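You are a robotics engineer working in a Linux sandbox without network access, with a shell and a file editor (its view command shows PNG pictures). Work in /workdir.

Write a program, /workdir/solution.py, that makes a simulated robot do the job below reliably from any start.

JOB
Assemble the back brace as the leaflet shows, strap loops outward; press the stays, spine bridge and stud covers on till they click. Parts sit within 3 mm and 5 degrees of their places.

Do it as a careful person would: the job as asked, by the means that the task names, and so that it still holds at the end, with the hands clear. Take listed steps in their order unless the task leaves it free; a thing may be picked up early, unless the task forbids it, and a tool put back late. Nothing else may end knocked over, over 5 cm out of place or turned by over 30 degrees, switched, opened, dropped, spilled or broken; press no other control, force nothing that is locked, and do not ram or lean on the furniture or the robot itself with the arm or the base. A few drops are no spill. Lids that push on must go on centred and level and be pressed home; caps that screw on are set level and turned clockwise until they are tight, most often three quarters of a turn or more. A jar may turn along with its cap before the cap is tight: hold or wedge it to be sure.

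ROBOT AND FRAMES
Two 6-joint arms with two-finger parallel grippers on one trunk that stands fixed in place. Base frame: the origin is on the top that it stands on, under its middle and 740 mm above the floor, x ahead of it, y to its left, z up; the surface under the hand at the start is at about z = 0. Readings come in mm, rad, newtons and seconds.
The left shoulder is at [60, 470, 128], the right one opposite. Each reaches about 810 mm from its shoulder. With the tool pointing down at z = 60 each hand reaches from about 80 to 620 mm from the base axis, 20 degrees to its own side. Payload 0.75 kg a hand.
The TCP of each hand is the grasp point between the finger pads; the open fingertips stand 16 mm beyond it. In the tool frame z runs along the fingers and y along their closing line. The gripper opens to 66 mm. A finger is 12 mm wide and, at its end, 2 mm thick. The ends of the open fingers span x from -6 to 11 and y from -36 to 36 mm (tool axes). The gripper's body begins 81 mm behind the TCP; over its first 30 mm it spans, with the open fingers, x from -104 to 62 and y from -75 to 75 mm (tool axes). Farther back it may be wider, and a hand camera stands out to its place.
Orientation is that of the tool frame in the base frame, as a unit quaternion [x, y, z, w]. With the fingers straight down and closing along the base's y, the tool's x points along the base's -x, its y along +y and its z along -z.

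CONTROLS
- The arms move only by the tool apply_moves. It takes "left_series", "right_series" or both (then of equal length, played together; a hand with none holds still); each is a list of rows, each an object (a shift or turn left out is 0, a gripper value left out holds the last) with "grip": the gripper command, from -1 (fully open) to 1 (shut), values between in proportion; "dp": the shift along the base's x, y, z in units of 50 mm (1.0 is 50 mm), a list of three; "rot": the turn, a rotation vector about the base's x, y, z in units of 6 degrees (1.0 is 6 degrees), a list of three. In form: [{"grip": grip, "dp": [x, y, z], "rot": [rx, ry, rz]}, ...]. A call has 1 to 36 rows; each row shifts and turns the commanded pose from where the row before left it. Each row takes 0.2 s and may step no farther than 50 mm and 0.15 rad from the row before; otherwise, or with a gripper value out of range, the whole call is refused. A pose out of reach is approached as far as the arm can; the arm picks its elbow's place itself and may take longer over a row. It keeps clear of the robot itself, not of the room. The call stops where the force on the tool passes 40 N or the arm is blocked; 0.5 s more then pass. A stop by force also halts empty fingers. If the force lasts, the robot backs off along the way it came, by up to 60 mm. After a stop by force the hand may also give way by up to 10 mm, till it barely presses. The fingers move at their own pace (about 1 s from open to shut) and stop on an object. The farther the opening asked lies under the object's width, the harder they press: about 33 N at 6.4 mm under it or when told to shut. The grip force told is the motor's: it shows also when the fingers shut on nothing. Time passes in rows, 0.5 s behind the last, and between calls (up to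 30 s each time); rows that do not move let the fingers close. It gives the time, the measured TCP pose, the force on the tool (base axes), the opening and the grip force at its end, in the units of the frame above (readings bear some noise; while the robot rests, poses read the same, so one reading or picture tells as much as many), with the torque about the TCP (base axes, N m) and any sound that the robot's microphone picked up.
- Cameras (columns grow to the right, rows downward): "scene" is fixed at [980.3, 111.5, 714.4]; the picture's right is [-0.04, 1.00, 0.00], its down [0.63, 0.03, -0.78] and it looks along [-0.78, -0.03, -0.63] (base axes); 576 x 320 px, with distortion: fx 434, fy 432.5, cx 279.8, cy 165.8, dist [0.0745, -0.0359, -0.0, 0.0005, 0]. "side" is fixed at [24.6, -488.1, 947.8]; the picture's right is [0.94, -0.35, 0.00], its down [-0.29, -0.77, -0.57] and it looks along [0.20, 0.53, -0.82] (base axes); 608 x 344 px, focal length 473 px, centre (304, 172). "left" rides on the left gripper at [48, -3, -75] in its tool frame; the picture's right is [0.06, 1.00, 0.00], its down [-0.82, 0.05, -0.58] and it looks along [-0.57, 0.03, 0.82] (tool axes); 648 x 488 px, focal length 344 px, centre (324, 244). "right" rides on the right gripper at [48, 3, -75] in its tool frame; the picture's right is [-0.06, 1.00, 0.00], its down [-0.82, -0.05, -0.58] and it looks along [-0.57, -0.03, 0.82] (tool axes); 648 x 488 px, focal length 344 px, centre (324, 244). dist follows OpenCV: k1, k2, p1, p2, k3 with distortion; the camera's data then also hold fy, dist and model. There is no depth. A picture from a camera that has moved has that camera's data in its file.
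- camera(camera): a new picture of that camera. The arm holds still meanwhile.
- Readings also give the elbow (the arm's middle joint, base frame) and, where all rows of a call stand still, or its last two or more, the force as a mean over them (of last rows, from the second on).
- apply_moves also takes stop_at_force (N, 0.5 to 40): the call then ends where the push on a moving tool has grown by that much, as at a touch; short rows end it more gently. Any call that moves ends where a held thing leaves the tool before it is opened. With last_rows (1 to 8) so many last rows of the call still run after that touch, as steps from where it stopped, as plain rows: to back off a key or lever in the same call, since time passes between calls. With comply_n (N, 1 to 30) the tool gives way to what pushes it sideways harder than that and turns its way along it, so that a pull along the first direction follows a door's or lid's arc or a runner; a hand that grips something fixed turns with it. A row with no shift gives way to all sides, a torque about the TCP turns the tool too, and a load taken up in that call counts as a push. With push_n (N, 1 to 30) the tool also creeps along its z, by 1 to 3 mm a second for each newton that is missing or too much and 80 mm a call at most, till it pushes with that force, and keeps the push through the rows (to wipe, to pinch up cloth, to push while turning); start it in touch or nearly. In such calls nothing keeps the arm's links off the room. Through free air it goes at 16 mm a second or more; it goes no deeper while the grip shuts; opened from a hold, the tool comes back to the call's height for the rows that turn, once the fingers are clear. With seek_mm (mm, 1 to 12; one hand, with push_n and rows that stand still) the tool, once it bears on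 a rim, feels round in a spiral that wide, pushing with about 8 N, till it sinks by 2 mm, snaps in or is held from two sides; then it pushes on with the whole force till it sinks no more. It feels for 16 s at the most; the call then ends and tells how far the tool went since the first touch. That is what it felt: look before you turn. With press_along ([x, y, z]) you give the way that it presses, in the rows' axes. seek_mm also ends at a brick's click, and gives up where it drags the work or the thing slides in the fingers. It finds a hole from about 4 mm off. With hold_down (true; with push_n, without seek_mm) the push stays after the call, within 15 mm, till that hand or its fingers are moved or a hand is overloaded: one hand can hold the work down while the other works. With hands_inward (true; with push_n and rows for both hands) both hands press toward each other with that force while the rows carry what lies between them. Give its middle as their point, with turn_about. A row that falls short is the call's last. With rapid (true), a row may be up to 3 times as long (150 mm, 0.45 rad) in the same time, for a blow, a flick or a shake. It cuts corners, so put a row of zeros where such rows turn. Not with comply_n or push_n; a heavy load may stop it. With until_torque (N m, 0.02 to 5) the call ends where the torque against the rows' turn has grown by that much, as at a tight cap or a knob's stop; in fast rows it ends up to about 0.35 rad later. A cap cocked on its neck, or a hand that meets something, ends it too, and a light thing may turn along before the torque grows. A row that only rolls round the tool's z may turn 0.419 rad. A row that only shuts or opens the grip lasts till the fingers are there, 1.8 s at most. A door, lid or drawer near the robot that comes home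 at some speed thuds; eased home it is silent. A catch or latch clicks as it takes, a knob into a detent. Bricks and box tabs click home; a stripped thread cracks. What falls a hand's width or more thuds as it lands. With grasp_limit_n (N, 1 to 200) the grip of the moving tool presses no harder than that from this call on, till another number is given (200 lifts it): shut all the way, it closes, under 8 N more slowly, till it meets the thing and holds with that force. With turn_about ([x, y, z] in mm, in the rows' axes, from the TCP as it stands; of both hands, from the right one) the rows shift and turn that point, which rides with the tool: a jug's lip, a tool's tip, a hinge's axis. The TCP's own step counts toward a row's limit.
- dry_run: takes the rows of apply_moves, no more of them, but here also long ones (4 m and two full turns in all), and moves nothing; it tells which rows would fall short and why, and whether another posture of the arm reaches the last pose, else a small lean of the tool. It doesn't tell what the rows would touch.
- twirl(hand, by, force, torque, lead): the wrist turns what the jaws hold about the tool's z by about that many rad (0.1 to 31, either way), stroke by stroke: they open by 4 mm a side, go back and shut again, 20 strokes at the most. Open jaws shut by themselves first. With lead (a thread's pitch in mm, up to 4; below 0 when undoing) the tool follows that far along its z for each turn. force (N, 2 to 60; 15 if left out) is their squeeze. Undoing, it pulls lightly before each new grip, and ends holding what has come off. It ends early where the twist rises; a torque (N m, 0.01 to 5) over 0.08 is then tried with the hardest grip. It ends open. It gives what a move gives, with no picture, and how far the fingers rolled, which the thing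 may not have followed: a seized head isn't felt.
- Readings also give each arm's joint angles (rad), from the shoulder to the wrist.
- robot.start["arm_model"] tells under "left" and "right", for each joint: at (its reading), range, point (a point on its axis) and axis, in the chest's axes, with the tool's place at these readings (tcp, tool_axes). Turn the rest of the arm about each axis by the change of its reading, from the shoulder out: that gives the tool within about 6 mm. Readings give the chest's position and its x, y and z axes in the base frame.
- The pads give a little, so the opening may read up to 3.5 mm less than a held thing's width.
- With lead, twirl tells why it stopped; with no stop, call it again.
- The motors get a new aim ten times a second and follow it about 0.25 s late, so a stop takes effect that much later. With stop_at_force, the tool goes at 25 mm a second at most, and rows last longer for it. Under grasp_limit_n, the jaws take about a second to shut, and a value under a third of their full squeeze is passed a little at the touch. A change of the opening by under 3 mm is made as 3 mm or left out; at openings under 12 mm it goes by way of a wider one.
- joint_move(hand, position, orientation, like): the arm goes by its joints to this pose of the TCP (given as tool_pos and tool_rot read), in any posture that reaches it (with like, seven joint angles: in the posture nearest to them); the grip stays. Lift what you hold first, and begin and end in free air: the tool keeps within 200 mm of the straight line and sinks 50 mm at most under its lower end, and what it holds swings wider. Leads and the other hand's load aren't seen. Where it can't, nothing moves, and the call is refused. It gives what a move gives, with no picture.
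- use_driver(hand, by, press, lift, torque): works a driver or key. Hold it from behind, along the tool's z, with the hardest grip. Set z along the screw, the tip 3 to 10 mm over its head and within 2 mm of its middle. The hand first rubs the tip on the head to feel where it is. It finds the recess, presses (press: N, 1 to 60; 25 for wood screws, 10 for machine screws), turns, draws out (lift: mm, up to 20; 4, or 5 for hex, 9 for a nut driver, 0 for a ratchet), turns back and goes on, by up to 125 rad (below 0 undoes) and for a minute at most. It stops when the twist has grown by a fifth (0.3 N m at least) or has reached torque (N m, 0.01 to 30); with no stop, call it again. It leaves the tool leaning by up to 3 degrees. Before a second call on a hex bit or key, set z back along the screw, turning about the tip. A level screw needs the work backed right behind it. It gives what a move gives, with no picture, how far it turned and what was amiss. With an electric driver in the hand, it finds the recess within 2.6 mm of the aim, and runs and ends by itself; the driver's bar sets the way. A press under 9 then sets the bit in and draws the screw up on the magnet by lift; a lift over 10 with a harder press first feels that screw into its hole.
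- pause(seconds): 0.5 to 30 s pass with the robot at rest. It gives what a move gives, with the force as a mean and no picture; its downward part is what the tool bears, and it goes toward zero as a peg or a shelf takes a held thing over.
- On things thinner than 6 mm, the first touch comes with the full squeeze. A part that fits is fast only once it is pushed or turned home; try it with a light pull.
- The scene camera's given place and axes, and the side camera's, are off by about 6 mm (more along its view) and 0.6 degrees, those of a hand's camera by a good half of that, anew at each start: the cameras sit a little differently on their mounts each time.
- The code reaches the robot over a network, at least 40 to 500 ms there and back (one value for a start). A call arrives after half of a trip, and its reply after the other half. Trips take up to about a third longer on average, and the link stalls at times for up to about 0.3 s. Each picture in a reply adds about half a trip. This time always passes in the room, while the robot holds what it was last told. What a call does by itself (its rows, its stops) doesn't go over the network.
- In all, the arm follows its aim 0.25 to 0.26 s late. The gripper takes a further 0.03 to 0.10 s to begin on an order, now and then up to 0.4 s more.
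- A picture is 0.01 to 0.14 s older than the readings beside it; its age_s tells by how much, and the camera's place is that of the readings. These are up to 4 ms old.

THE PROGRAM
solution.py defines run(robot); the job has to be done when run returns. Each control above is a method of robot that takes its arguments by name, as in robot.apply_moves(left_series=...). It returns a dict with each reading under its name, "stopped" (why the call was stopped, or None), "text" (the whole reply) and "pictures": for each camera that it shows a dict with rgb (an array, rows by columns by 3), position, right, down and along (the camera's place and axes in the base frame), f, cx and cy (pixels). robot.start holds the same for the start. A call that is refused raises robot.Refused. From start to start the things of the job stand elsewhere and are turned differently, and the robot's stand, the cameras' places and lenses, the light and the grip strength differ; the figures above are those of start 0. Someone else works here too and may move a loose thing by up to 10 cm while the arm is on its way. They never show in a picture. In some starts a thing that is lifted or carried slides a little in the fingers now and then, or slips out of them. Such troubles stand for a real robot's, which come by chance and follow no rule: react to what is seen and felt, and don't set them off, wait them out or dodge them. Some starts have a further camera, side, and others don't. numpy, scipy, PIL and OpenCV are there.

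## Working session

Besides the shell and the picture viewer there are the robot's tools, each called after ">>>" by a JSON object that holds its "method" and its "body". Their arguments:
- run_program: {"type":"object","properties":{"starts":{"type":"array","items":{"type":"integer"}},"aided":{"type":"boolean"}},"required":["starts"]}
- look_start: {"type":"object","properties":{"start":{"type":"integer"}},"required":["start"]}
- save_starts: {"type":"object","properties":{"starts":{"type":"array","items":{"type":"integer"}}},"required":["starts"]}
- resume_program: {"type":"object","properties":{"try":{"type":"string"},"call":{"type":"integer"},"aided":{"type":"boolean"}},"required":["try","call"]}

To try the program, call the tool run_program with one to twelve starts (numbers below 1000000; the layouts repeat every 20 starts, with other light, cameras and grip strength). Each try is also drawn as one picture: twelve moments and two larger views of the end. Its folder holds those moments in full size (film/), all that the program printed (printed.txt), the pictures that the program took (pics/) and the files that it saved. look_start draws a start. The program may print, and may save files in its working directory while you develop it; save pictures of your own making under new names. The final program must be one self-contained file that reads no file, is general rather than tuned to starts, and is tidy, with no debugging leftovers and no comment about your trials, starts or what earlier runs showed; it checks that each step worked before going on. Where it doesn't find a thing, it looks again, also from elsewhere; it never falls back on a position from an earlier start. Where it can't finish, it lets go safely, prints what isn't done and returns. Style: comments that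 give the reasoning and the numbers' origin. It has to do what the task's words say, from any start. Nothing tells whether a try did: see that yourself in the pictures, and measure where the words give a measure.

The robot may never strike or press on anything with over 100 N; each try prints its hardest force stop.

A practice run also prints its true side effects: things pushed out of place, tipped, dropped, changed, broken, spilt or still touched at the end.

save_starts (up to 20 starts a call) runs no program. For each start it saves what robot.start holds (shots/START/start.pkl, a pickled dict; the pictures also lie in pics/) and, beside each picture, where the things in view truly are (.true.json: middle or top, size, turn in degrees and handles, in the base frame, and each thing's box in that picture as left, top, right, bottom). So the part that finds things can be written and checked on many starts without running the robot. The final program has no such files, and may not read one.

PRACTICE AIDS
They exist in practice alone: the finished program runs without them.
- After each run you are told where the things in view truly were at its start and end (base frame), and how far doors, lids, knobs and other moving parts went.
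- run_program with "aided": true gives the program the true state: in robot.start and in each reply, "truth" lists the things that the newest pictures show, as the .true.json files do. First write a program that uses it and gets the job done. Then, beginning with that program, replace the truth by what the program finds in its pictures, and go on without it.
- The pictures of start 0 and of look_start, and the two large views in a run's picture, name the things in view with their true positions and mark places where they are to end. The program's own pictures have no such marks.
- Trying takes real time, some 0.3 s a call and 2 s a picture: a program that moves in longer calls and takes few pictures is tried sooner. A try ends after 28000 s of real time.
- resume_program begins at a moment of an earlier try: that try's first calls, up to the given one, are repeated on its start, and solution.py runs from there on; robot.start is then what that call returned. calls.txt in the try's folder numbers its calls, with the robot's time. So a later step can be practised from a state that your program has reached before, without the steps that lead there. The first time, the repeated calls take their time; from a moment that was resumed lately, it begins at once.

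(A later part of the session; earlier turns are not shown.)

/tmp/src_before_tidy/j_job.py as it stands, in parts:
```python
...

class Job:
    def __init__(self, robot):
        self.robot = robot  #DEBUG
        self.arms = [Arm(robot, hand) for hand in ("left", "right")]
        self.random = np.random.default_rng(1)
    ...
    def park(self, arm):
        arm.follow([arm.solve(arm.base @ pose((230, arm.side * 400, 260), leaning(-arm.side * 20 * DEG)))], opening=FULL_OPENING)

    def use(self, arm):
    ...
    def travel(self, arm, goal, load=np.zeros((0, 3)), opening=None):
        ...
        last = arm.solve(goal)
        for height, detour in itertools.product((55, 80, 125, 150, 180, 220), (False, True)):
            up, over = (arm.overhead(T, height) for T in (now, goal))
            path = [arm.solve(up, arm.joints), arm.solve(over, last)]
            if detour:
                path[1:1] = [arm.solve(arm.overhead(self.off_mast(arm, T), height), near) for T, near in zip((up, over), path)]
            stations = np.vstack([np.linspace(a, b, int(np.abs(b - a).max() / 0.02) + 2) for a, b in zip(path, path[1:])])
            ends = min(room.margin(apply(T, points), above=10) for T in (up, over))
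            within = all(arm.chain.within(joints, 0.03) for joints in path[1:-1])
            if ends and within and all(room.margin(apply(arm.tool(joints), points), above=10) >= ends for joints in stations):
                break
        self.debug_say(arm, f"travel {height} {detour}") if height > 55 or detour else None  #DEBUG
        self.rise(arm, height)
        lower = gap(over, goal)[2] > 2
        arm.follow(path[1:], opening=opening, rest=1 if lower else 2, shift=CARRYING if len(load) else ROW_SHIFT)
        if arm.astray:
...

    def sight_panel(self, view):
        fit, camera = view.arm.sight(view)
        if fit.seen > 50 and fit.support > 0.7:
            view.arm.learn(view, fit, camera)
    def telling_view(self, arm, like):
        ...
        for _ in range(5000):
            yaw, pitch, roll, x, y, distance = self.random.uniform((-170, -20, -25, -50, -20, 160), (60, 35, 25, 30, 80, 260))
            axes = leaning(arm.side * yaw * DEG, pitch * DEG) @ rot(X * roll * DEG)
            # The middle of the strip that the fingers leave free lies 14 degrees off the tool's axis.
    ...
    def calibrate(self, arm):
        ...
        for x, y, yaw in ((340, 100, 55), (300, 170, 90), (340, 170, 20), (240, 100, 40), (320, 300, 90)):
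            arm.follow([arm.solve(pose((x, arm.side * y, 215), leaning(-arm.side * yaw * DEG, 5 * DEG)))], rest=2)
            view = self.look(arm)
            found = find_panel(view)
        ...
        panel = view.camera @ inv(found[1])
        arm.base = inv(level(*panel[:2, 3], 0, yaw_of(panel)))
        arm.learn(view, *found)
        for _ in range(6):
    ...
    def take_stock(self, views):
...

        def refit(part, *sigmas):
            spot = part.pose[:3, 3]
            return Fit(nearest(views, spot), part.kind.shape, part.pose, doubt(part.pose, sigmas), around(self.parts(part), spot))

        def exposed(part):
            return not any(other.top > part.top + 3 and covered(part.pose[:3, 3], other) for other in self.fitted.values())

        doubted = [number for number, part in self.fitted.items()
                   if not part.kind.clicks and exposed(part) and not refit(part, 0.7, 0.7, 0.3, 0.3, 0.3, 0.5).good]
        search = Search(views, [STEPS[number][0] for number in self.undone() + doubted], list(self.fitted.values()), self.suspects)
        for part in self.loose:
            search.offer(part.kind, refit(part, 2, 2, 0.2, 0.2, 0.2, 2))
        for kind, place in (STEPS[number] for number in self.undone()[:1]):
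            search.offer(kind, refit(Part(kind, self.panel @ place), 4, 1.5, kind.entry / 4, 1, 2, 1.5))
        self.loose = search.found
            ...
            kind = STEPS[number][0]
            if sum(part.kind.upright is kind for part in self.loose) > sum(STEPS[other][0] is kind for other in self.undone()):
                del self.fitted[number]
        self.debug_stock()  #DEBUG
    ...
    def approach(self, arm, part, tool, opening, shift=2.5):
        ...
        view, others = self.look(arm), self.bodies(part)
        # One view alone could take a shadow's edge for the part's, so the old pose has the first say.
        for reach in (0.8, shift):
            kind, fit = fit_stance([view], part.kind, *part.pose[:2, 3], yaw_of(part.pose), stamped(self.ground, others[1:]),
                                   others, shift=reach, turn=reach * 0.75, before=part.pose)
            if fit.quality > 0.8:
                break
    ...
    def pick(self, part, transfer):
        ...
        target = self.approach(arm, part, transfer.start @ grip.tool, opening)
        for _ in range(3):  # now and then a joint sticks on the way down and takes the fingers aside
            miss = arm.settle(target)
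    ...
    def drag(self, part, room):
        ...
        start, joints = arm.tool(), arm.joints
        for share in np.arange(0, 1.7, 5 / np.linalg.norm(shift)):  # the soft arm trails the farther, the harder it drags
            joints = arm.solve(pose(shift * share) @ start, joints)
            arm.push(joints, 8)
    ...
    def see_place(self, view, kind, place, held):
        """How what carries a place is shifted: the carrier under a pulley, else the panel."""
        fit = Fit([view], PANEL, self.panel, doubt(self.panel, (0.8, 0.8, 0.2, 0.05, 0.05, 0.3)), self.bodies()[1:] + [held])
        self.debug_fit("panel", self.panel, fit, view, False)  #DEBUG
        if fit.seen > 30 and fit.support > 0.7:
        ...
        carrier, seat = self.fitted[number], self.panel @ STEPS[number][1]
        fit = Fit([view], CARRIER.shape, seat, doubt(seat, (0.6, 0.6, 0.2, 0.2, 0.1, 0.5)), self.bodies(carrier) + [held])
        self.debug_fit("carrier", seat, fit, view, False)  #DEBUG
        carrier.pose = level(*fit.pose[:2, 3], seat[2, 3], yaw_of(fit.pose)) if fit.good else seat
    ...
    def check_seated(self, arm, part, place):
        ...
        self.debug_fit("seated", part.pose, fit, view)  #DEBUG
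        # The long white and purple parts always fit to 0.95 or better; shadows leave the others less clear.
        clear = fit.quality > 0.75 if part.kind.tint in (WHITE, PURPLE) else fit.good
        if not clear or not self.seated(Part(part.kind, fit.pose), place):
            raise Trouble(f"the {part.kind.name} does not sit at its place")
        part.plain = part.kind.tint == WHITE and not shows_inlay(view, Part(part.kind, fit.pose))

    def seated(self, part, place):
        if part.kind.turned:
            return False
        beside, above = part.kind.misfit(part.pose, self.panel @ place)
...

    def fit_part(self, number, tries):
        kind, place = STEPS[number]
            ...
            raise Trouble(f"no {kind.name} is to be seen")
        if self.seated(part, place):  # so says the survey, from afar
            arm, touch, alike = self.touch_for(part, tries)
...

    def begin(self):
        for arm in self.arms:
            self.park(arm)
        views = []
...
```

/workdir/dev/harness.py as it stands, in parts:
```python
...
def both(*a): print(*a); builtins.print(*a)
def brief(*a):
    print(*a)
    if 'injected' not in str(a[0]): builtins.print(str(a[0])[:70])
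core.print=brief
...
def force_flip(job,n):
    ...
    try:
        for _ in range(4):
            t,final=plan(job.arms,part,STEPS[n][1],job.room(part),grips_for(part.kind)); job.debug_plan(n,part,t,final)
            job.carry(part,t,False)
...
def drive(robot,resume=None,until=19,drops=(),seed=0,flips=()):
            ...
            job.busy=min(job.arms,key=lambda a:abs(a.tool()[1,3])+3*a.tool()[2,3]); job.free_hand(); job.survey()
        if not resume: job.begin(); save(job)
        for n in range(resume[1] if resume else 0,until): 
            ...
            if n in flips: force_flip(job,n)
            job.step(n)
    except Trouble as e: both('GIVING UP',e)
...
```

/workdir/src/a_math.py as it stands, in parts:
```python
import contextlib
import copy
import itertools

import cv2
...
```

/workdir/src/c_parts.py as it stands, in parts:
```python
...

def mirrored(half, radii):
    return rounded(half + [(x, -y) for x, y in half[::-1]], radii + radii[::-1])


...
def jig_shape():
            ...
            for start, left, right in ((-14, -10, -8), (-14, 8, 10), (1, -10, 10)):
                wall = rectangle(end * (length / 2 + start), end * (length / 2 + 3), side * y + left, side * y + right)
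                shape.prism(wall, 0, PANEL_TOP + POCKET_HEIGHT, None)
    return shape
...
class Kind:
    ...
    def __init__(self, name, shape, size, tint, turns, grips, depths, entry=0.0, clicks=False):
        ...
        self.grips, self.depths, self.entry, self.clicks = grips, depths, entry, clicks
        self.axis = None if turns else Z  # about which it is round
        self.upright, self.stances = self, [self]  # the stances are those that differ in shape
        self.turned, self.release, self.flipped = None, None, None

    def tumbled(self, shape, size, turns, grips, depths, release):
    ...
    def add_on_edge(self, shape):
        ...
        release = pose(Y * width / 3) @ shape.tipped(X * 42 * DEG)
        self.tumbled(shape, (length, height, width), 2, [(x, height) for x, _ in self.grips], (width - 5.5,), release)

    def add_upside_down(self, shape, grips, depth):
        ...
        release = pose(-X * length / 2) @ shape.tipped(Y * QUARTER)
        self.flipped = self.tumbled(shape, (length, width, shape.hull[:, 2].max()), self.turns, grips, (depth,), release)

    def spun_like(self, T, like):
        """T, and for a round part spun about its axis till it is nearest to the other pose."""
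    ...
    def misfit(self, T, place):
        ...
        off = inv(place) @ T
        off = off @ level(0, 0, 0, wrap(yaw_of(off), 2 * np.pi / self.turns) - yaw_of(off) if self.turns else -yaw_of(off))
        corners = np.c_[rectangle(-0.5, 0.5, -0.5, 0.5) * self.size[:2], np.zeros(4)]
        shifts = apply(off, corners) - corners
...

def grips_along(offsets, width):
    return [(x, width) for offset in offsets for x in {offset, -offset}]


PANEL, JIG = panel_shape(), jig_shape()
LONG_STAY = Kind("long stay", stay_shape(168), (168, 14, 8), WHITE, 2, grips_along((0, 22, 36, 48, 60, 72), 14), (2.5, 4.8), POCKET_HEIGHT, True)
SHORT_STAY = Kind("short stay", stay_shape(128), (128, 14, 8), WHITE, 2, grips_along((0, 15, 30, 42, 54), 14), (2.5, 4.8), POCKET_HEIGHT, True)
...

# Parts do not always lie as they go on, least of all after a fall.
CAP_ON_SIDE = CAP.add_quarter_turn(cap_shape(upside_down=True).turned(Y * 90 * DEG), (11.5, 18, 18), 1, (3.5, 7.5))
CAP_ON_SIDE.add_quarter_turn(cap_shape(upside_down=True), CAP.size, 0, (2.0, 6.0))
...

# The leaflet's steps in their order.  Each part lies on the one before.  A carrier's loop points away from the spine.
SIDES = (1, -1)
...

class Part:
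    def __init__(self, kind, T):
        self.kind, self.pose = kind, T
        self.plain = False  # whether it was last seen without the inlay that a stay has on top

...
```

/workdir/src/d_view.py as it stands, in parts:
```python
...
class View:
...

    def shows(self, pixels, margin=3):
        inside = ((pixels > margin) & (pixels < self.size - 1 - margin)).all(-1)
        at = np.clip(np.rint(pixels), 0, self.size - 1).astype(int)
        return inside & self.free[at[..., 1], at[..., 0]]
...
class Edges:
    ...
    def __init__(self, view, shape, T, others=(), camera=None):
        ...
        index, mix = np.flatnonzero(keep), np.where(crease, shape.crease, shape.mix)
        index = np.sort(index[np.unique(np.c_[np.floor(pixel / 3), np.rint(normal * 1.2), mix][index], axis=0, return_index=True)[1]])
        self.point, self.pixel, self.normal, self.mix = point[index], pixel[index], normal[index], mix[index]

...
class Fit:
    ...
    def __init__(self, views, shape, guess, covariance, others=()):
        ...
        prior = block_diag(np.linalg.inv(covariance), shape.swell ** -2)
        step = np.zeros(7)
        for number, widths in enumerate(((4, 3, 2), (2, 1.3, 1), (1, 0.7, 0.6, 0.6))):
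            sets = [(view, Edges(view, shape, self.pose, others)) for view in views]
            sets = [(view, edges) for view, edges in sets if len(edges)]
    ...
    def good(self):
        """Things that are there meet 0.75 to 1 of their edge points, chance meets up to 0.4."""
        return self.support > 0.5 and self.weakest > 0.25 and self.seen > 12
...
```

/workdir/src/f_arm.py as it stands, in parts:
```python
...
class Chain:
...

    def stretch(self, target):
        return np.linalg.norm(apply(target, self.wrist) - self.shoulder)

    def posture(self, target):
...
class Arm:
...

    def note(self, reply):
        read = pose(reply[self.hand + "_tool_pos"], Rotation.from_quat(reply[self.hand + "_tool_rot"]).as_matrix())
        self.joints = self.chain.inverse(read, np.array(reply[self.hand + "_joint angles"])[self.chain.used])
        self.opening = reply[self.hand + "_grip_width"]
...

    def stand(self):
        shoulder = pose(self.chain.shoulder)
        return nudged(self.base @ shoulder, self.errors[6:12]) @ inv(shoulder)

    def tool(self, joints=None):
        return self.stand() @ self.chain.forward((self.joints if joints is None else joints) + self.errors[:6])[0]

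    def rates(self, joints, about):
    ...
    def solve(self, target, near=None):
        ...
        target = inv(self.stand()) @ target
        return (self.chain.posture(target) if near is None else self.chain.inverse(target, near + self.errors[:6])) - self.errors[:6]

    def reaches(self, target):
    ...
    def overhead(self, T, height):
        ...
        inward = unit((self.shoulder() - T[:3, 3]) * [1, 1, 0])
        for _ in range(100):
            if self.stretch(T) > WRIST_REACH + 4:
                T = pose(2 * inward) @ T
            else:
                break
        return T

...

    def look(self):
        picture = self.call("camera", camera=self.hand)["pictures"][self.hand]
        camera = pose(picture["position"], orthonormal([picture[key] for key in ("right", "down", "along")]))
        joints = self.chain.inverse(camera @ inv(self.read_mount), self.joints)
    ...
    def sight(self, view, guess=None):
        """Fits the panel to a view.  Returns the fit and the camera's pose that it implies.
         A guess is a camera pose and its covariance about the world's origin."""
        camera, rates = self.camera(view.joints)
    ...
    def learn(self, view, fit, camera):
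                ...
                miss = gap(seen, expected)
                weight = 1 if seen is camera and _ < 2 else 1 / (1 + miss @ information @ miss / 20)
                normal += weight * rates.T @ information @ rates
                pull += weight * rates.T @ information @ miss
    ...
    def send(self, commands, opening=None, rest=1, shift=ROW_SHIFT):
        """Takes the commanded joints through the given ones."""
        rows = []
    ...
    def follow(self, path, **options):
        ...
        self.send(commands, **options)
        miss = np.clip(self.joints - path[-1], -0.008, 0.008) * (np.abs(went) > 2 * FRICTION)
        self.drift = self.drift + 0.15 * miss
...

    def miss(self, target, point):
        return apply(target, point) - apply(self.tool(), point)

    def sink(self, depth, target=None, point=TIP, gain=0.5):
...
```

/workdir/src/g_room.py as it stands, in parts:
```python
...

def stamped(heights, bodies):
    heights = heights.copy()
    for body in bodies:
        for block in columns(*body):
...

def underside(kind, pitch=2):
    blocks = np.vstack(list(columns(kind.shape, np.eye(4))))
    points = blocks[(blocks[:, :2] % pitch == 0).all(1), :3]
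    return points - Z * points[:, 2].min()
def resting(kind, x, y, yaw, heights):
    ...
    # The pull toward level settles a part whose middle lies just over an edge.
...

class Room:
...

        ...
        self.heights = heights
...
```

```bash
cd /workdir/dev && PYTHONPATH=. python - <<'E'
from ed import *
# ---- parts
sub('c_parts','''                wall = rectangle(end * (length / 2 + start), end * (length / 2 + 3), side * y + left, side * y + right)
''','''                wall = rectangle(end * (length / 2 + start), end * (length / 2 + 3), side * y + left, side * y + right)
''')
sub('c_parts','''        self.tumbled(shape, (length, height, width), 2, [(x, height) for x, _ in self.grips], (width - 5.5,), release)
''','''        grips = [(x, height) for x, _ in self.grips]
        self.tumbled(shape, (length, height, width), 2, grips, (width - 5.5,), release)
''')
sub('c_parts','''        self.flipped = self.tumbled(shape, (length, width, shape.hull[:, 2].max()), self.turns, grips, (depth,), release)
''','''        size = length, width, shape.hull[:, 2].max()
        self.flipped = self.tumbled(shape, size, self.turns, grips, (depth,), release)
''')
sub('c_parts','''        off = off @ level(0, 0, 0, wrap(yaw_of(off), 2 * np.pi / self.turns) - yaw_of(off) if self.turns else -yaw_of(off))
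''','''        askew = wrap(yaw_of(off), 2 * np.pi / self.turns) if self.turns else 0
        off = off @ level(0, 0, 0, askew - yaw_of(off))
''')
between('c_parts','LONG_STAY = Kind(','\n# Parts do not always','''LONG_STAY = Kind("long stay", stay_shape(168), (168, 14, STAY_HEIGHT), WHITE, turns=2,
                 grips=grips_along((0, 22, 36, 48, 60, 72), 14), depths=(2.5, 4.8), entry=POCKET_HEIGHT, clicks=True)
SHORT_STAY = Kind("short stay", stay_shape(128), (128, 14, STAY_HEIGHT), WHITE, turns=2,
                  grips=grips_along((0, 15, 30, 42, 54), 14), depths=(2.5, 4.8), entry=POCKET_HEIGHT, clicks=True)
BRIDGE = Kind("spine bridge", bridge_shape(), (115, 31, 9), PURPLE, turns=2,
              grips=[(0, 36), (30, 31), (-30, 31)], depths=(2.5, 5.5), entry=POST_HEIGHT - STAY_HEIGHT, clicks=True)
CARRIER = Kind("pulley carrier", carrier_shape(), (146, 36, CARRIER_HEIGHT), DARK, turns=1,
               grips=grips_along((42, 50, 63), 36), depths=(-1.0, 1.5), entry=STUD_HEIGHT)
PULLEY = Kind("pulley", pulley_shape(), (22, 22, 8), ORANGE, turns=0,
              grips=[(0, 22)], depths=(2.0, 4.0), entry=PIN_TOP - CARRIER_HEIGHT)
COVER = Kind("pulley cover", cover_shape(), (146, 36, COVER_HEIGHT), PURPLE, turns=2,
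             grips=grips_along((0, 25, 53, 65), 36), depths=(5.0, 8.5), entry=STUD_HEIGHT - CARRIER_HEIGHT)
CAP = Kind("stud cover", cap_shape(), (18, 18, 11.5), DARK, turns=0,
           grips=[(0, 18)], depths=(3.0, 6.0), entry=STUD_HEIGHT - CARRIER_HEIGHT - COVER_HEIGHT, clicks=True)
''')
between('c_parts',"# The leaflet's steps in their order.",'\n\nclass Part','''# The leaflet's steps in their order, each with its part's place; a carrier's loop points away from the spine.
SIDES = (1, -1)
ON_CARRIER = PANEL_TOP + CARRIER_HEIGHT
STEPS = ([(LONG_STAY, level(0, side * POCKETS[168], PANEL_TOP)) for side in SIDES]
         + [(SHORT_STAY, level(0, side * POCKETS[128], PANEL_TOP)) for side in SIDES]
         + [(BRIDGE, level(0, 0, PANEL_TOP + STAY_HEIGHT, np.pi / 2))]
         + [(CARRIER, level(0, side * STUD_Y, PANEL_TOP, (1 - side) * np.pi / 2)) for side in SIDES]
         + [(PULLEY, level(x, side * STUD_Y, ON_CARRIER)) for side in SIDES for x in (PIN_X, 0, -PIN_X)]
         + [(COVER, level(0, side * STUD_Y, ON_CARRIER)) for side in SIDES]
         + [(CAP, level(x, side * STUD_Y, ON_CARRIER + COVER_HEIGHT)) for side in SIDES for x in (STUD_X, -STUD_X)])
''')
sub('c_parts','''class Part:
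    def __init__''','''class Part:
    """One of the things on the table, where it is thought to be."""

    def __init__''')
sub('c_parts','''def mirrored(half, radii):
''','''def mirrored(half, radii):
    """A rounded outline from the corners on its -y side."""
''')
sub('c_parts','''def grips_along(offsets, width):
    return [(x, width) for offset in offsets for x in {offset, -offset}]
''','''def grips_along(offsets, width):
    return [(x, width) for offset in offsets for x in sorted({offset, -offset}, reverse=True)]
''')
sub('c_parts','''        self.turned, self.release, self.flipped = None, None, None
''','''        self.turned, self.release = None, None  # see tumbled
        self.flipped = None  # the same part upside down, if it is a long one
''')
sub('c_parts','''    def spun_like(self, T, like):''','''    def spun_like(self, T, like):''')
# ---- view
sub('d_view','''        index = np.sort(index[np.unique(np.c_[np.floor(pixel / 3), np.rint(normal * 1.2), mix][index], axis=0, return_index=True)[1]])
''','''        patches = np.c_[np.floor(pixel / 3), np.rint(normal * 1.2), mix][index]
        index = np.sort(index[np.unique(patches, axis=0, return_index=True)[1]])
''')
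sub('d_view','''        """Things that are there meet 0.75 to 1 of their edge points, chance meets up to 0.4."""''',
 '''        """A thing that is there meets three quarters of its edge points or more; wood grain, print and
        shadows can meet 0.4 by chance."""''')
sub('d_view','''        step = np.zeros(7)
        for number''','''        step = np.zeros(7)
        # Three rounds, each with the edges projected afresh and ever less width, in px, for a match.
        for number''')
sub('d_view','''    def shows(self, pixels, margin=3):
''','''    def shows(self, pixels, margin=3):
        """Which of the pixels lie inside the picture and clear of the fingers."""
''')
# ---- arm
sub('f_arm','''        return (self.chain.posture(target) if near is None else self.chain.inverse(target, near + self.errors[:6])) - self.errors[:6]
''','''        joints = self.chain.posture(target) if near is None else self.chain.inverse(target, near + self.errors[:6])
        return joints - self.errors[:6]
''')
sub('f_arm','''        for _ in range(4):
            normal, pull''','''        for iteration in range(4):
            normal, pull''')
sub('f_arm','''                weight = 1 if seen is camera and _ < 2 else 1 / (1 + miss @ information @ miss / 20)
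''','''                # A sighting that disagrees with the rest loses weight, once it has had its say.
                weight = 1 if seen is camera and iteration < 2 else 1 / (1 + miss @ information @ miss / 20)
''')
sub('f_arm','''         A guess is a camera''','''        A guess is a camera''')
sub('f_arm','''        for _ in range(100):
            if self.stretch(T) > WRIST_REACH + 4:
                T = pose(2 * inward) @ T
            else:
                break
''','''        for _ in range(100):
            if self.stretch(T) <= WRIST_REACH + 4:
                break
            T = pose(2 * inward) @ T
''')
sub('f_arm','''    def stretch(self, target):
        return np.linalg''','''    def stretch(self, target):
        """The distance from shoulder to wrist at that pose."""
        return np.linalg''')
sub('f_arm','''    def stand(self):
''','''    def stand(self):
        """The robot's base frame as this arm's sightings place it."""
''')
sub('f_arm','''    def tool(self, joints=None):
''','''    def tool(self, joints=None):
        """The tool's pose at those readings, else at the latest."""
''')
sub('f_arm','''    def look(self):
''','''    def look(self):
        """A new view.  The camera's place as it is told leads back to the joints' readings."""
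''')
sub('f_arm','''    def note(self, reply):
''','''    def note(self, reply):
        """The joints are told to a thousandth of a rad only, so they are worked back from the pose."""
''')
sub('f_arm','''    def miss(self, target, point):
''','''    def miss(self, target, point):
        """What a point of the tool still lacks to its place in the target pose."""
''')
sub('f_arm','''        miss = np.clip(self.joints - path[-1], -0.008, 0.008)''','''        # What is left of a miss after a clear move is learnt as drift and friction, a little at a time.
        miss = np.clip(self.joints - path[-1], -0.008, 0.008)''')
sub('f_arm','''        """Takes the commanded joints through the given ones."""''','''        """Takes the commanded joints through the given ones, in rows of at most `shift` mm, and ends
        with `rest` rows that stand still."""''')
# ---- room
sub('g_room','''        free = [margin for margin, heights in zip(self.MARGINS, self.widened) if (points[:, 2] - heights[at]).min() > above]
        return max(free, default=0)''','''        gaps = [(points[:, 2] - heights[at]).min() for heights in self.widened]
        return max((margin for margin, least in zip(self.MARGINS, gaps) if least > above), default=0)''')
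sub('g_room','''def stamped(heights, bodies):
''','''def stamped(heights, bodies):
    """The map with those bodies, (shape, pose) each, added."""
''')
sub('g_room','''def underside(kind, pitch=2):
''','''def underside(kind, pitch=2):
    """Points on what can be seen of a part from below, in its own frame."""
''')
sub('g_room','''class Room:
    MARGINS''','''class Room:
    """Tells how well points of a hand or its load keep clear of what is on a map."""

    MARGINS''')
sub('g_room','''    z, *slopes = linprog([1, 0.3, 0.3, 0.3, 0.3], -np.c_[np.ones(len(points)), points[:, :2], -points[:, :2]], -lift).x
''','''    plane = np.c_[np.ones(len(points)), points[:, :2], -points[:, :2]]  # height, and slopes up and down
    z, *slopes = linprog([1, 0.3, 0.3, 0.3, 0.3], -plane, -lift).x
''')
# ---- find
sub('h_find','''        out = np.maximum(np.abs(along) - length / 2, np.abs(across) - width / 2) if kind.turns else np.hypot(x, y) - width / 2
''','''        out = np.maximum(np.abs(along) - length / 2, np.abs(across) - width / 2)  # mm outside its outline
        if not kind.turns:
            out = np.hypot(x, y) - width / 2
''')
sub('h_find','''    rests = [pose((-dx, -dy, 0)) @ resting(kind, x + dx, y + dy, yaw, ground) for dx, dy in ((0, 0), (4, 0), (-4, 0), (0, 4), (0, -4))]
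''','''    rests = [pose((-dx, -dy, 0)) @ resting(kind, x + dx, y + dy, yaw, ground)
             for dx, dy in ((0, 0), (4, 0), (-4, 0), (0, 4), (0, -4))]
''')
sub('h_find','''            fit = Fit(views, kind.shape, T, doubt(T, (shift, shift, 0.5 * free ** 0.5, 0.4 * free, 0.4 * free, turn)), others)
''','''            sigmas = shift, shift, 0.5 * free ** 0.5, 0.4 * free, 0.4 * free, turn
            fit = Fit(views, kind.shape, T, doubt(T, sigmas), others)
''')
between('h_find','''    flips = (0, np.pi) if kind.turns == 1 and "before"''','''        for angle in angles:''','''    flips = (0,) if "before" in options else kind.flips
    best = max((fit_lying(views, kind, x, y, yaw + flip, ground, others, **options) for flip in flips),
               key=lambda fit: fit.balance)
    fits = [((best.balance + 0.1 * best.count) * best.quality, kind, best)]
    for stance in kind.stances:
        if kind.upright.turns:
            angles = [yaw + flip for flip in stance.flips if stance.shape is not kind.shape]
        elif best.support > 0.9:
            angles = []
        else:  # a round part that has tipped over may point anywhere
            angles = np.arange(0, 360 / stance.turns, 30) * DEG if stance.turns else [0]
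''')
sub('c_parts','''        self.axis = None if turns else Z  # about which it is round
''','''        self.axis = None if turns else Z  # about which it is round
        self.flips = (0, np.pi) if turns == 1 else (0,)  # the yaws that differ for the same long axis
''')
sub('h_find','''for flip in (0, np.pi) if kind.turns == 1 else (0,):''','''for flip in kind.flips:''')
sub('i_plan','''             for (x, width, yaw), depth, flip, pitch in
             itertools.product(holds, kind.depths, (0, np.pi) if kind.turns == 1 else (0,), PITCHES)]
    x, width = kind.grips[-1]
    return grips + [Grip(np.array([x, 0, kind.depths[0]]), width + RELEASE, *lean, 0) for lean in TURNING if kind.turned]
''','''             for (x, width, yaw), depth, flip, pitch in itertools.product(holds, kind.depths, kind.flips, PITCHES)]
    if kind.turned:
        x, width = kind.grips[-1]
        grips += [Grip(np.array([x, 0, kind.depths[0]]), width + RELEASE, *lean, 0) for lean in TURNING]
    return grips
''')
sub('h_find','''    fit = Fit(views, kind.shape, T, doubt(pose(T[:3, 3], np.c_[np.cross(side, ray), side, ray]), (3, 3, 10, 12, 10, 3)), others)
''','''    sightline = pose(T[:3, 3], np.c_[np.cross(side, ray), side, ray])
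    fit = Fit(views, kind.shape, T, doubt(sightline, (3, 3, 10, 12, 10, 3)), others)
''')
sub('h_find','''            self.offer(*max(options, key=lambda option: (option[1].good, option[1].balance)), likely=scores[first].max() > 1.6)
''','''            best = max(options, key=lambda option: (option[1].good, option[1].balance))
            self.offer(*best, likely=scores[first].max() > 1.6)
''')
sub('h_find','''def nearest(views, point):
''','''def nearest(views, point):
    """Four views give a part from enough sides, and the farther ones add little."""
''')
sub('h_find','''def covered(points, part):
''','''def covered(points, part):
    """Which points lie over or under the part, give or take 4 mm."""
''')
sub('h_find','''    """Whether a stay has the side with the metal strip, 7 mm wide, on top.  In a pocket the strip
    differs from its borders by over 21 levels somewhere along it, the plain underside by 10."""''',
'''    """Whether a stay has the side with the metal strip, 7 mm wide, on top.  Somewhere along it the
    strip differs from its borders by over 20 grey levels; shading alone makes about 10."""''')
# ---- plan
sub('i_plan','''        touch = Grip(Z * (kind.size[2] + 1), 22 if kind.size[1 - quarter % 2] > 30 else 0, quarter * np.pi / 2, pitch, 0)
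''','''        opening = 22 if kind.size[1 - quarter % 2] > 30 else 0
        touch = Grip(Z * (kind.size[2] + 1), opening, quarter * np.pi / 2, pitch, 0)
''')
sub('i_plan','''                out = unit((tool[:3, 3] - arm.shoulder())[:2])
                options.append(((max(stretch - 530, 0) / 25) ** 2 + 9 / margin + 0.3 * (tool[:2, 0] @ out), T, margin))
''','''                # A stretched arm steers badly, and the wrist is in mid-range with the camera on its inner side.
                out = unit((tool[:3, 3] - arm.shoulder())[:2])
                cost = (max(stretch - 530, 0) / 25) ** 2 + 9 / margin + 0.3 * (tool[:2, 0] @ out)
                options.append((cost, T, margin))
''')
sub('i_plan','''def cheapest(arm, starts, ends):
    transfers = [Transfer(arm, grip, starts[grip], ends[grip]) for grip in starts if grip in ends]
''','''def cheapest(starts, ends):
    """The best transfer that joins such ways, which are given for each arm; or None."""
    transfers = [Transfer(arm, grip, starts[arm][grip], ends[arm][grip])
                 for arm in starts for grip in starts[arm] if grip in ends[arm]]
''')
sub('i_plan','''    border = np.array([length / 2 + 8, width / 2 + 8]) + 16 * (kind is CARRIER or bool(kind.turned))  # for a loop, or to roll
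''','''    spare = 24 if kind is CARRIER or kind.turned else 8  # a loop needs more, and so does a part that is to tip over
    border = np.array([length, width]) / 2 + spare
''')
sub('i_plan','''        usable = [T for T in poses if kind is not kind.upright.flipped or ways(arm, [pose(swing(kind, T, 1)) @ T], [grip], room, 0)]
''','''        usable = poses
        if kind is kind.upright.flipped:  # the hand also needs room where it has laid the part over
            usable = [T for T in poses if ways(arm, [pose(swing(kind, T, 1)) @ T], [grip], room, 0)]
''')
between('i_plan','''    options = [(transfer.cost, transfer, True) for arm''','''    return min(options, key=lambda option: option[0])[1:] if options else (None, False)''','''    direct = cheapest(starts, ends)
    options = [(direct.cost, direct, True)] if direct else []
    # Two easy transfers cost about 10 together, so they are worked out only against a clearly worse one.
    if any(starts.values()) and (not direct or direct.cost > 14):
        near = [(-110, 0)] if kind.turned else [arm.shoulder() for arm in arms]
        for spot in itertools.islice(free_spots(kind, room, near), 0, 120, 3):
            first = cheapest(starts, {arm: ways(arm, kind.alike(spot), starts[arm], room, 0) for arm in arms})
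            second = cheapest({arm: ways(arm, kind.alike(spot), ends[arm], room) for arm in arms}, ends)
            if first and second:
                options.append((first.cost + second.cost + 2, first, False))
                if len(options) > 6:
                    break
''')
sub('i_plan','''def plan_touch(arms, part, room, touches, shift=np.zeros(3)):''','''def plan_touch(arms, part, room, touches, shift=(0, 0, 0)):''')
E
cd /workdir; awk 'length>120 && !/#DEBUG/ {print FILENAME": "FNR": "length}' src/*.py; python - <<'E'
import sys; sys.path.insert(0,'/workdir/dev')
print([sorted({o,-o},reverse=True)==list({o,-o}) for o in (22,36,48,60,72,15,30,42,54,50,63,25,53,65)])
E
```

```text
src/j_job.py: 50: 129
src/j_job.py: 89: 127
src/j_job.py: 90: 122
src/j_job.py: 93: 126
src/j_job.py: 116: 126
src/j_job.py: 172: 130
src/j_job.py: 175: 123
src/j_job.py: 179: 131
src/j_job.py: 191: 127
src/j_job.py: 217: 125
src/j_job.py: 273: 122
src/j_job.py: 299: 125
src/j_job.py: 307: 122
src/j_job.py: 435: 147
[False, False, True, False, True, False, False, True, False, True, False, True, False, True]
```

```bash
cd /workdir/dev && PYTHONPATH=. python - <<'E'
from ed import *
sub('j_job','''        arm.follow([arm.solve(arm.base @ pose((230, arm.side * 400, 260), leaning(-arm.side * 20 * DEG)))], opening=FULL_OPENING)
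''','''        """High over the arm's own end of the table, out of the other one's way."""
        tool = arm.base @ pose((230, arm.side * 400, 260), leaning(-arm.side * 20 * DEG))
        arm.follow([arm.solve(tool)], opening=FULL_OPENING)
''')
between('j_job','''        for height, detour in itertools.product((55''','''        self.debug_say(arm, f"travel''','''        for height, detour in itertools.product((55, 80, 125, 150, 180, 220), (False, True)):
            up, over = (arm.overhead(T, height) for T in (now, goal))
            path = [arm.solve(up, arm.joints), arm.solve(over, last)]
            if detour:
                path[1:1] = [arm.solve(arm.overhead(self.off_mast(arm, T), height), near)
                             for T, near in zip((up, over), path)]
            stations = [arm.tool(joints) for a, b in zip(path, path[1:])
                        for joints in np.linspace(a, b, int(np.abs(b - a).max() / 0.02) + 2)]
            # The way has to be as clear as its ends are.
            ends = min(room.margin(apply(T, points), above=10) for T in (up, over))
            within = all(arm.chain.within(joints, 0.03) for joints in path[1:-1])
            if ends and within and all(room.margin(apply(T, points), above=10) >= ends for T in stations):
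                break
''')
sub('j_job','''            yaw, pitch, roll, x, y, distance = self.random.uniform((-170, -20, -25, -50, -20, 160), (60, 35, 25, 30, 80, 260))
''','''            yaw, pitch, roll = self.random.uniform((-170, -20, -25), (60, 35, 25))
            x, y, distance = self.random.uniform((-50, -20, 160), (30, 80, 260))
''')
between('j_job','''        def refit(part, *sigmas):''','''        for part in self.loose:
            search.offer''','''        def refit(part, *sigmas):
            spot = part.pose[:3, 3]
            others = around(self.parts(part), spot)
            return Fit(nearest(views, spot), part.kind.shape, part.pose, doubt(part.pose, sigmas), others)

        def missed(part):
            """Whether a fitted part that no catch holds is not seen, although nothing covers it."""
            under = any(other.top > part.top + 3 and covered(part.pose[:3, 3], other) for other in self.fitted.values())
            return not (part.kind.clicks or under or refit(part, 0.7, 0.7, 0.3, 0.3, 0.3, 0.5).good)

        doubted = [number for number, part in self.fitted.items() if missed(part)]
        wanted = [STEPS[number][0] for number in self.undone() + doubted]
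        search = Search(views, wanted, list(self.fitted.values()), self.suspects)
''')
sub('j_job','''            if sum(part.kind.upright is kind for part in self.loose) > sum(STEPS[other][0] is kind for other in self.undone()):
''','''            needed = sum(STEPS[other][0] is kind for other in self.undone())
            if sum(part.kind.upright is kind for part in self.loose) > needed:
''')
sub('j_job','''        # One view alone could take a shadow's edge for the part's, so the old pose has the first say.
        for reach in (0.8, shift):
            kind, fit = fit_stance([view], part.kind, *part.pose[:2, 3], yaw_of(part.pose), stamped(self.ground, others[1:]),
                                   others, shift=reach, turn=reach * 0.75, before=part.pose)
''','''        ground = stamped(self.ground, others[1:])
        # One view alone could take a shadow's edge for the part's, so the old pose has the first say.
        for reach in (0.8, shift):
            kind, fit = fit_stance([view], part.kind, *part.pose[:2, 3], yaw_of(part.pose), ground, others,
                                   shift=reach, turn=reach * 0.75, before=part.pose)
''')
sub('j_job','''        for share in np.arange(0, 1.7, 5 / np.linalg.norm(shift)):  # the soft arm trails the farther, the harder it drags
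''','''        # The soft arm trails its command as it drags, so the command may go well past the end.
        for share in np.arange(0, 1.7, 5 / np.linalg.norm(shift)):
''')
sub('j_job','''        fit = Fit([view], PANEL, self.panel, doubt(self.panel, (0.8, 0.8, 0.2, 0.05, 0.05, 0.3)), self.bodies()[1:] + [held])
''','''        play = doubt(self.panel, (0.8, 0.8, 0.2, 0.05, 0.05, 0.3))
        fit = Fit([view], PANEL, self.panel, play, self.bodies()[1:] + [held])
''')
sub('j_job','''        fit = Fit([view], CARRIER.shape, seat, doubt(seat, (0.6, 0.6, 0.2, 0.2, 0.1, 0.5)), self.bodies(carrier) + [held])
''','''        play = doubt(seat, (0.6, 0.6, 0.2, 0.2, 0.1, 0.5))
        fit = Fit([view], CARRIER.shape, seat, play, self.bodies(carrier) + [held])
''')
between('j_job','''    def fit_part(self, number, tries):''','''        if self.seated(part, place):  # so says''','''    def choose(self, kind, place):
        """A part that already lies at the place goes first, then one that has fallen onto the panel
        and is in the way.  Else parts from the left go to the places on the left, which come first."""
        def claim(part):
            distance = np.linalg.norm(gap(part.pose, place)[:2])
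            return -min(distance, 15), (np.abs(part.pose[:2, 3]) < 130).all(), part.pose[1, 3]

        parts = [part for part in self.loose if part.kind.upright is kind]
        if not parts:
            raise Trouble(f"no {kind.name} is to be seen")
        return max(parts, key=claim)

    def fit_part(self, number, tries):
        """Brings a part to that step's place, by as many transfers as it takes, and presses it home."""
        kind, place = STEPS[number]
        part = self.choose(kind, place)
''')
sub('j_job','''        # The long white and purple parts always fit to 0.95 or better; shadows leave the others less clear.
''','''        # The long white and purple parts have plain edges all round, so a poor fit means that they lie
        # otherwise; the edges of the others are lost here and there in shadows.
''')
sub('j_job','''            raise Trouble(f"the {part.kind.name} does not sit at its place")''','''            raise Trouble(f"the {part.kind.name} does not sit at its place")''')
sub('j_job','''        for _ in range(3):  # now and then a joint sticks on the way down and takes the fingers aside''',
 '''        for _ in range(3):  # a joint may stick on the way down and take the fingers aside''')
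sub('j_job','''class Job:
    def __init__''','''class Job:
    """What is known of the work, and the steps that get it done."""

    def __init__''')
sub('j_job','''    def sight_panel(self, view):
''','''    def sight_panel(self, view):
        """Lets the arm learn from a view, if it shows enough of the panel."""
''')
sub('j_job','''    def seated(self, part, place):
''','''    def seated(self, part, place):
        """Whether the part is down on its guides, which then hold it well within the 3 mm and 5 degrees."""
''')
sub('j_job','''    def begin(self):
''','''    def begin(self):
        """Calibrates both arms and finds the parts."""
''')
# calibrate may be begun again
sub('j_job','''            arm.follow([arm.solve(pose((x, arm.side * y, 215), leaning(-arm.side * yaw * DEG, 5 * DEG)))], rest=2)
''','''            tool = arm.base @ pose((x, arm.side * y, 215), leaning(-arm.side * yaw * DEG, 5 * DEG))
            arm.follow([arm.solve(tool)], rest=2)
''')
sub('j_job','''        arm.base = inv(level(*panel[:2, 3], 0, yaw_of(panel)))
''','''        arm.base = inv(level(*panel[:2, 3], 0, yaw_of(panel))) @ arm.base
''')
E
cd /workdir; awk 'length>120 && !/#DEBUG/ {print FILENAME": "FNR": "length}' src/*.py; python - <<'E'
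import sys; sys.path.insert(0,'/workdir/dev')
from rec import load
L=load('/workdir/runs/036_start17')
for n,k,r in L[3:6]: print(n,r.get('left_tool_pos'),r.get('left_tool_rot'),r.get('left_joint angles'))
E
sed -n '/def begin/,$p' src/j_job.py
```

```text
apply_moves [217.6, 391.4, 259.3] [0.172, 0.985, 0.012, -0.002] [0.485, -0.59, 0.0, 1.998, -0.021, 1.747, 0.136]
apply_moves [217.6, 391.4, 259.4] [0.172, 0.985, 0.012, -0.002] [0.485, -0.59, 0.0, 1.998, -0.021, 1.747, 0.136]
apply_moves [217.6, 391.4, 259.4] [0.172, 0.985, 0.012, -0.002] [0.485, -0.59, 0.0, 1.998, -0.021, 1.747, 0.136]
    def begin(self):
        """Calibrates both arms and finds the parts."""
        for arm in self.arms:
            self.park(arm)
        views = []
        for arm in self.arms:
            self.calibrate(arm)
            for view in self.sweep(arm):
                self.sight_panel(view)
                views.append(view)
        for view in views:
            view.camera = view.arm.camera(view.joints)[0]
        self.survey(views)

    def step(self, number):
        """Does that step, and first any before it that turn out to have come undone."""
        for tries in range(TRIES):
            try:
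                if tries:
                    self.free_hand()
                # The covers will hide the pulleys, so all is looked over once more before they go on.
                if tries or STEPS[number][0] is COVER and STEPS[number - 1][0] is PULLEY:
                    self.survey()
                while number not in self.fitted:
                    self.fit_part(self.undone()[0], tries)
                return
            except Trouble as trouble:
                print(f"Step {number + 1}: {trouble}.")
        raise Trouble(f"step {number + 1} failed {TRIES} times")

    def free_hand(self):
        self.busy.relax()
        self.busy.jaws(min(self.busy.opening + RELEASE, FULL_OPENING))

    def finish(self):
        """Lets go, takes the hand clear of the work and tells what is left to do."""
        for move in (self.free_hand, lambda: self.withdraw(self.busy), lambda: self.park(self.busy)):
            with contextlib.suppress(Trouble):
                if self.busy:
                    move()
        left = [f"{STEPS[number][0].name} (step {number + 1})" for number in self.undone()]
        print("Not fitted: " + ", ".join(left) + "." if left else "The brace is assembled.")


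def run(robot):
    job = Job(robot)
    try:
        job.begin()
        for number in range(len(STEPS)):
            job.step(number)
    except Trouble as trouble:
        print(f"Giving up: {trouble}.")
    finally:
        job.finish()
```

```bash
cd /workdir/dev && PYTHONPATH=. python - <<'E'
from ed import *
between('j_job','''    def begin(self):''','''    def free_hand(self):''','''    def begin(self):
        """Calibrates both arms and finds the parts."""
        for arm in self.arms:
            self.park(arm)
        views = []
        for arm in self.arms:
            self.calibrate(arm)
            for view in self.sweep(arm):
                self.sight_panel(view)
                views.append(view)
        for view in views:
            view.camera = view.arm.camera(view.joints)[0]
        self.survey(views)

    def step(self, number, tries):
        """Does that step, and first any before it that turn out to have come undone."""
        # The covers will hide the pulleys, so all is looked over once more before they go on.
        if tries or STEPS[number][0] is COVER and STEPS[number - 1][0] is PULLEY:
            self.survey()
        while number not in self.fitted:
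            self.fit_part(self.undone()[0], tries)

    def persist(self, task, attempt):
        """Makes attempts, each told how many went before it, till one gets through."""
        for tries in range(TRIES):
            try:
                if tries:
                    self.free_hand()
                return attempt(tries)
            except (Trouble, ValueError) as trouble:  # the latter if a pose cannot be worked out
                print(f"Trouble in {task}: {trouble}.")
        raise Trouble(f"{task} failed {TRIES} times")

''')
between('j_job','''    def free_hand(self):''','','''    def free_hand(self):
        self.busy.relax()
        self.busy.jaws(min(self.busy.opening + RELEASE, FULL_OPENING))

    def finish(self):
        """Lets go, takes the hand clear of the work and tells what is left to do."""
        for move in (self.free_hand, lambda: self.withdraw(self.busy), lambda: self.park(self.busy)):
            with contextlib.suppress(Trouble, ValueError):
                move()
        left = [f"{STEPS[number][0].name} (step {number + 1})" for number in self.undone()]
        print("Not fitted: " + ", ".join(left) + "." if left else "The brace is assembled.")


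def run(robot):
    job = Job(robot)
    try:
        job.persist("the first look", lambda tries: job.begin())
        for number in range(len(STEPS)):
            job.persist(f"step {number + 1}", functools.partial(job.step, number))
    except Trouble as trouble:
        print(f"Giving up: {trouble}.")
    finally:
        job.finish()
''')
sub('j_job','''        self.busy = None  # the arm that is not parked''','''        self.busy = self.arms[0]  # the arm that need not be parked''')
sub('j_job','''        if self.busy not in (None, arm):''','''        if self.busy is not arm:''')
sub('0_head','import copy\n','import copy\nimport functools\n')
sub('/workdir/dev/harness.py','''        if not resume: job.begin(); save(job)''','''        if not resume: job.persist('the first look',lambda t: job.begin()); save(job)''')
sub('/workdir/dev/harness.py','''            job.step(n)''','''            job.persist(f'step {n+1}',functools.partial(job.step,n))''')
sub('/workdir/dev/harness.py','''builtins.print(str(a[0])[:70])''','''builtins.print(str(a[0]).replace('Trouble in step','S')[:70])''')
E
cd /workdir; grep -n "Step" dev/*.py | head; sed -n 1,12p runs/037_start29/calls.txt; ls runs/037_start29/pics | sed -n 20,45p | tr '\n' ' '
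```

```text
dev/digest.py:11:        elif w[0]=='Step': out.append('!'+l[5:60])
dev/solution_v1.py:2145:                print(f"Step {number + 1}: {trouble}.")
1 0.9 s joint_move
2 1.8 s joint_move
3 5.3 s apply_moves
4 7.7 s apply_moves
5 11.1 s apply_moves
6 11.2 s camera
7 16.3 s apply_moves
8 16.4 s camera
9 23.5 s apply_moves
10 23.6 s camera
11 27.2 s apply_moves
12 27.3 s camera
022_left.png 025_left.json 025_left.png 029_left.json 029_left.png 031_left.json 031_left.png 033_left.json 033_left.png 036_left.json 036_left.png 038_left.json 038_left.png 042_right.json 042_right.png 045_right.json 045_right.png 048_right.json 048_right.png 050_right.json 050_right.png 053_right.json 053_right.png 056_right.json 056_right.png 059_right.json Traceback (most recent call last):
  File "<stdin>", line 62, in <module>
  File "/workdir/dev/ed.py", line 3, in sub
    s=open(path).read(); assert a in s,(path,a); open(path,'w').write(s.replace(a,b) if n==0 else s.replace(a,b,n))
                                ^^^^^^
AssertionError: ('/workdir/src/0_head.py', 'import copy\n')
```

```bash
cd /workdir/dev && PYTHONPATH=. python - <<'E'
from ed import *
sub('a_math','import copy\n','import copy\nimport functools\n')
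sub('/workdir/dev/harness.py','''        if not resume: job.begin(); save(job)''','''        if not resume: job.persist('the first look',lambda t: job.begin()); save(job)''')
sub('/workdir/dev/harness.py','''            job.step(n)''','''            job.persist(f'step {n+1}',functools.partial(job.step,n))''')
sub('/workdir/dev/harness.py','''def brief(*a):
''','''def brief(*a):
    a=(str(a[0]).replace('Trouble in step','Step'),)+a[1:]
''')
E
cd /workdir; cat dev/digest.py; ls runs/037_start29/pics/*.png | sed -n 22,46p | xargs -n1 basename | tr '\n' ' '; grep -n camera runs/037_start29/calls.txt | sed -n 22,46p | tr '\n' ';'
```

```text
import sys,re,glob
import numpy as np
for pat in sys.argv[1:]:
  for d in sorted(glob.glob(f'/workdir/runs/{pat}*')):
    out=[]; step='?'; clicks=[]; prev=''
    for l in open(d+'/log.txt'):
        l=l.rstrip(); w=l.split()
        if re.match(r'\d+ ',l):
            step=w[0]; m=re.search(r"\), ([\d.]+), (True|False)",l)
            if m and float(m[1])>9.5 or '*' in l or 'None' in l: out.append(f'[{l[:70]}]')
        elif w[0]=='Step': out.append('!'+l[5:60])
        elif w[0] in('lying','seated','held'):
            s=float(w[3]); v=np.array(re.search(r'\[(.*?)\]',l)[1].split(),float)
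            if s<(0.72 if w[0]!='held' else 0.6) or np.abs(v[:3]).max()>2.5 or np.abs(v[3:]).max()>3: out.append(f'{step}:{w[0]}{w[1]} {s} {v.round(1).tolist()}'.replace(', ',','))
        elif w[0]=='down':
            v=np.array(re.findall(r'\[(.*?)\]',l)[1].split(),float)
            if np.abs(v).max()>1.7: out.append(f'{step}:down{w[1]}{v.tolist()}'.replace(', ',','))
        elif w[0]=='lowered':
            if float(w[1])>2: out.append(f'{step}:low {w[1]}')
        elif w[0]=='travel' and (w[1]!='80' or w[2]=='True'): out.append(f'{step}:tr{w[1]}{w[2][0]}')
        elif w[0]=='pushed':
            clicks.append(re.search(r'F \[.*?(\d+)\.\]',l)[1]+('' if 'snap' in l else '?'))
        elif w[0]=='stock' and w[1]!=w[3]: out.append('STOCK '+w[1]+'/'+w[3])
    print(d.split('/')[-1],'clicks',' '.join(clicks),'|',' '.join(out))
056_right.png 059_right.png 062_right.png 065_right.png 067_right.png 069_right.png 072_right.png 076_left.png 091_left.png 1012_left.png 1033_left.png 1046_left.png 105_left.png 1062_right.png 1075_right.png 1092_right.png 1115_left.png 1127_left.png 1144_left.png 119_left.png 138_left.png 143_left.png 146_left.png 148_left.png 150_left.png 51:51 111.3 s camera;53:53 113.3 s camera;55:55 115.3 s camera;58:58 143.8 s camera;71:71 163.5 s camera;84:84 179.0 s camera;96:96 193.1 s camera;113:113 213.4 s camera;118:118 221.5 s camera;120:120 223.3 s camera;122:122 225.3 s camera;124:124 227.2 s camera;126:126 229.2 s camera;129:129 236.3 s camera;131:131 238.1 s camera;133:133 240.2 s camera;135:135 242.2 s camera;137:137 244.2 s camera;139:139 253.9 s camera;152:152 268.3 s camera;167:167 285.7 s camera;188:188 317.5 s camera;201:201 337.3 s camera;218:218 356.8 s camera;243:243 400.6 s camera;
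```

```bash
cd /workdir; P=runs/037_start29/pics; python mont.py /tmp/m.png 3 0.66 0 $P/076_left.png $P/091_left.png $P/105_left.png $P/119_left.png $P/138_left.png $P/143_left.png; dev/stub.sh "drops=range(19),seed=1"
```

```text
(no output)
```

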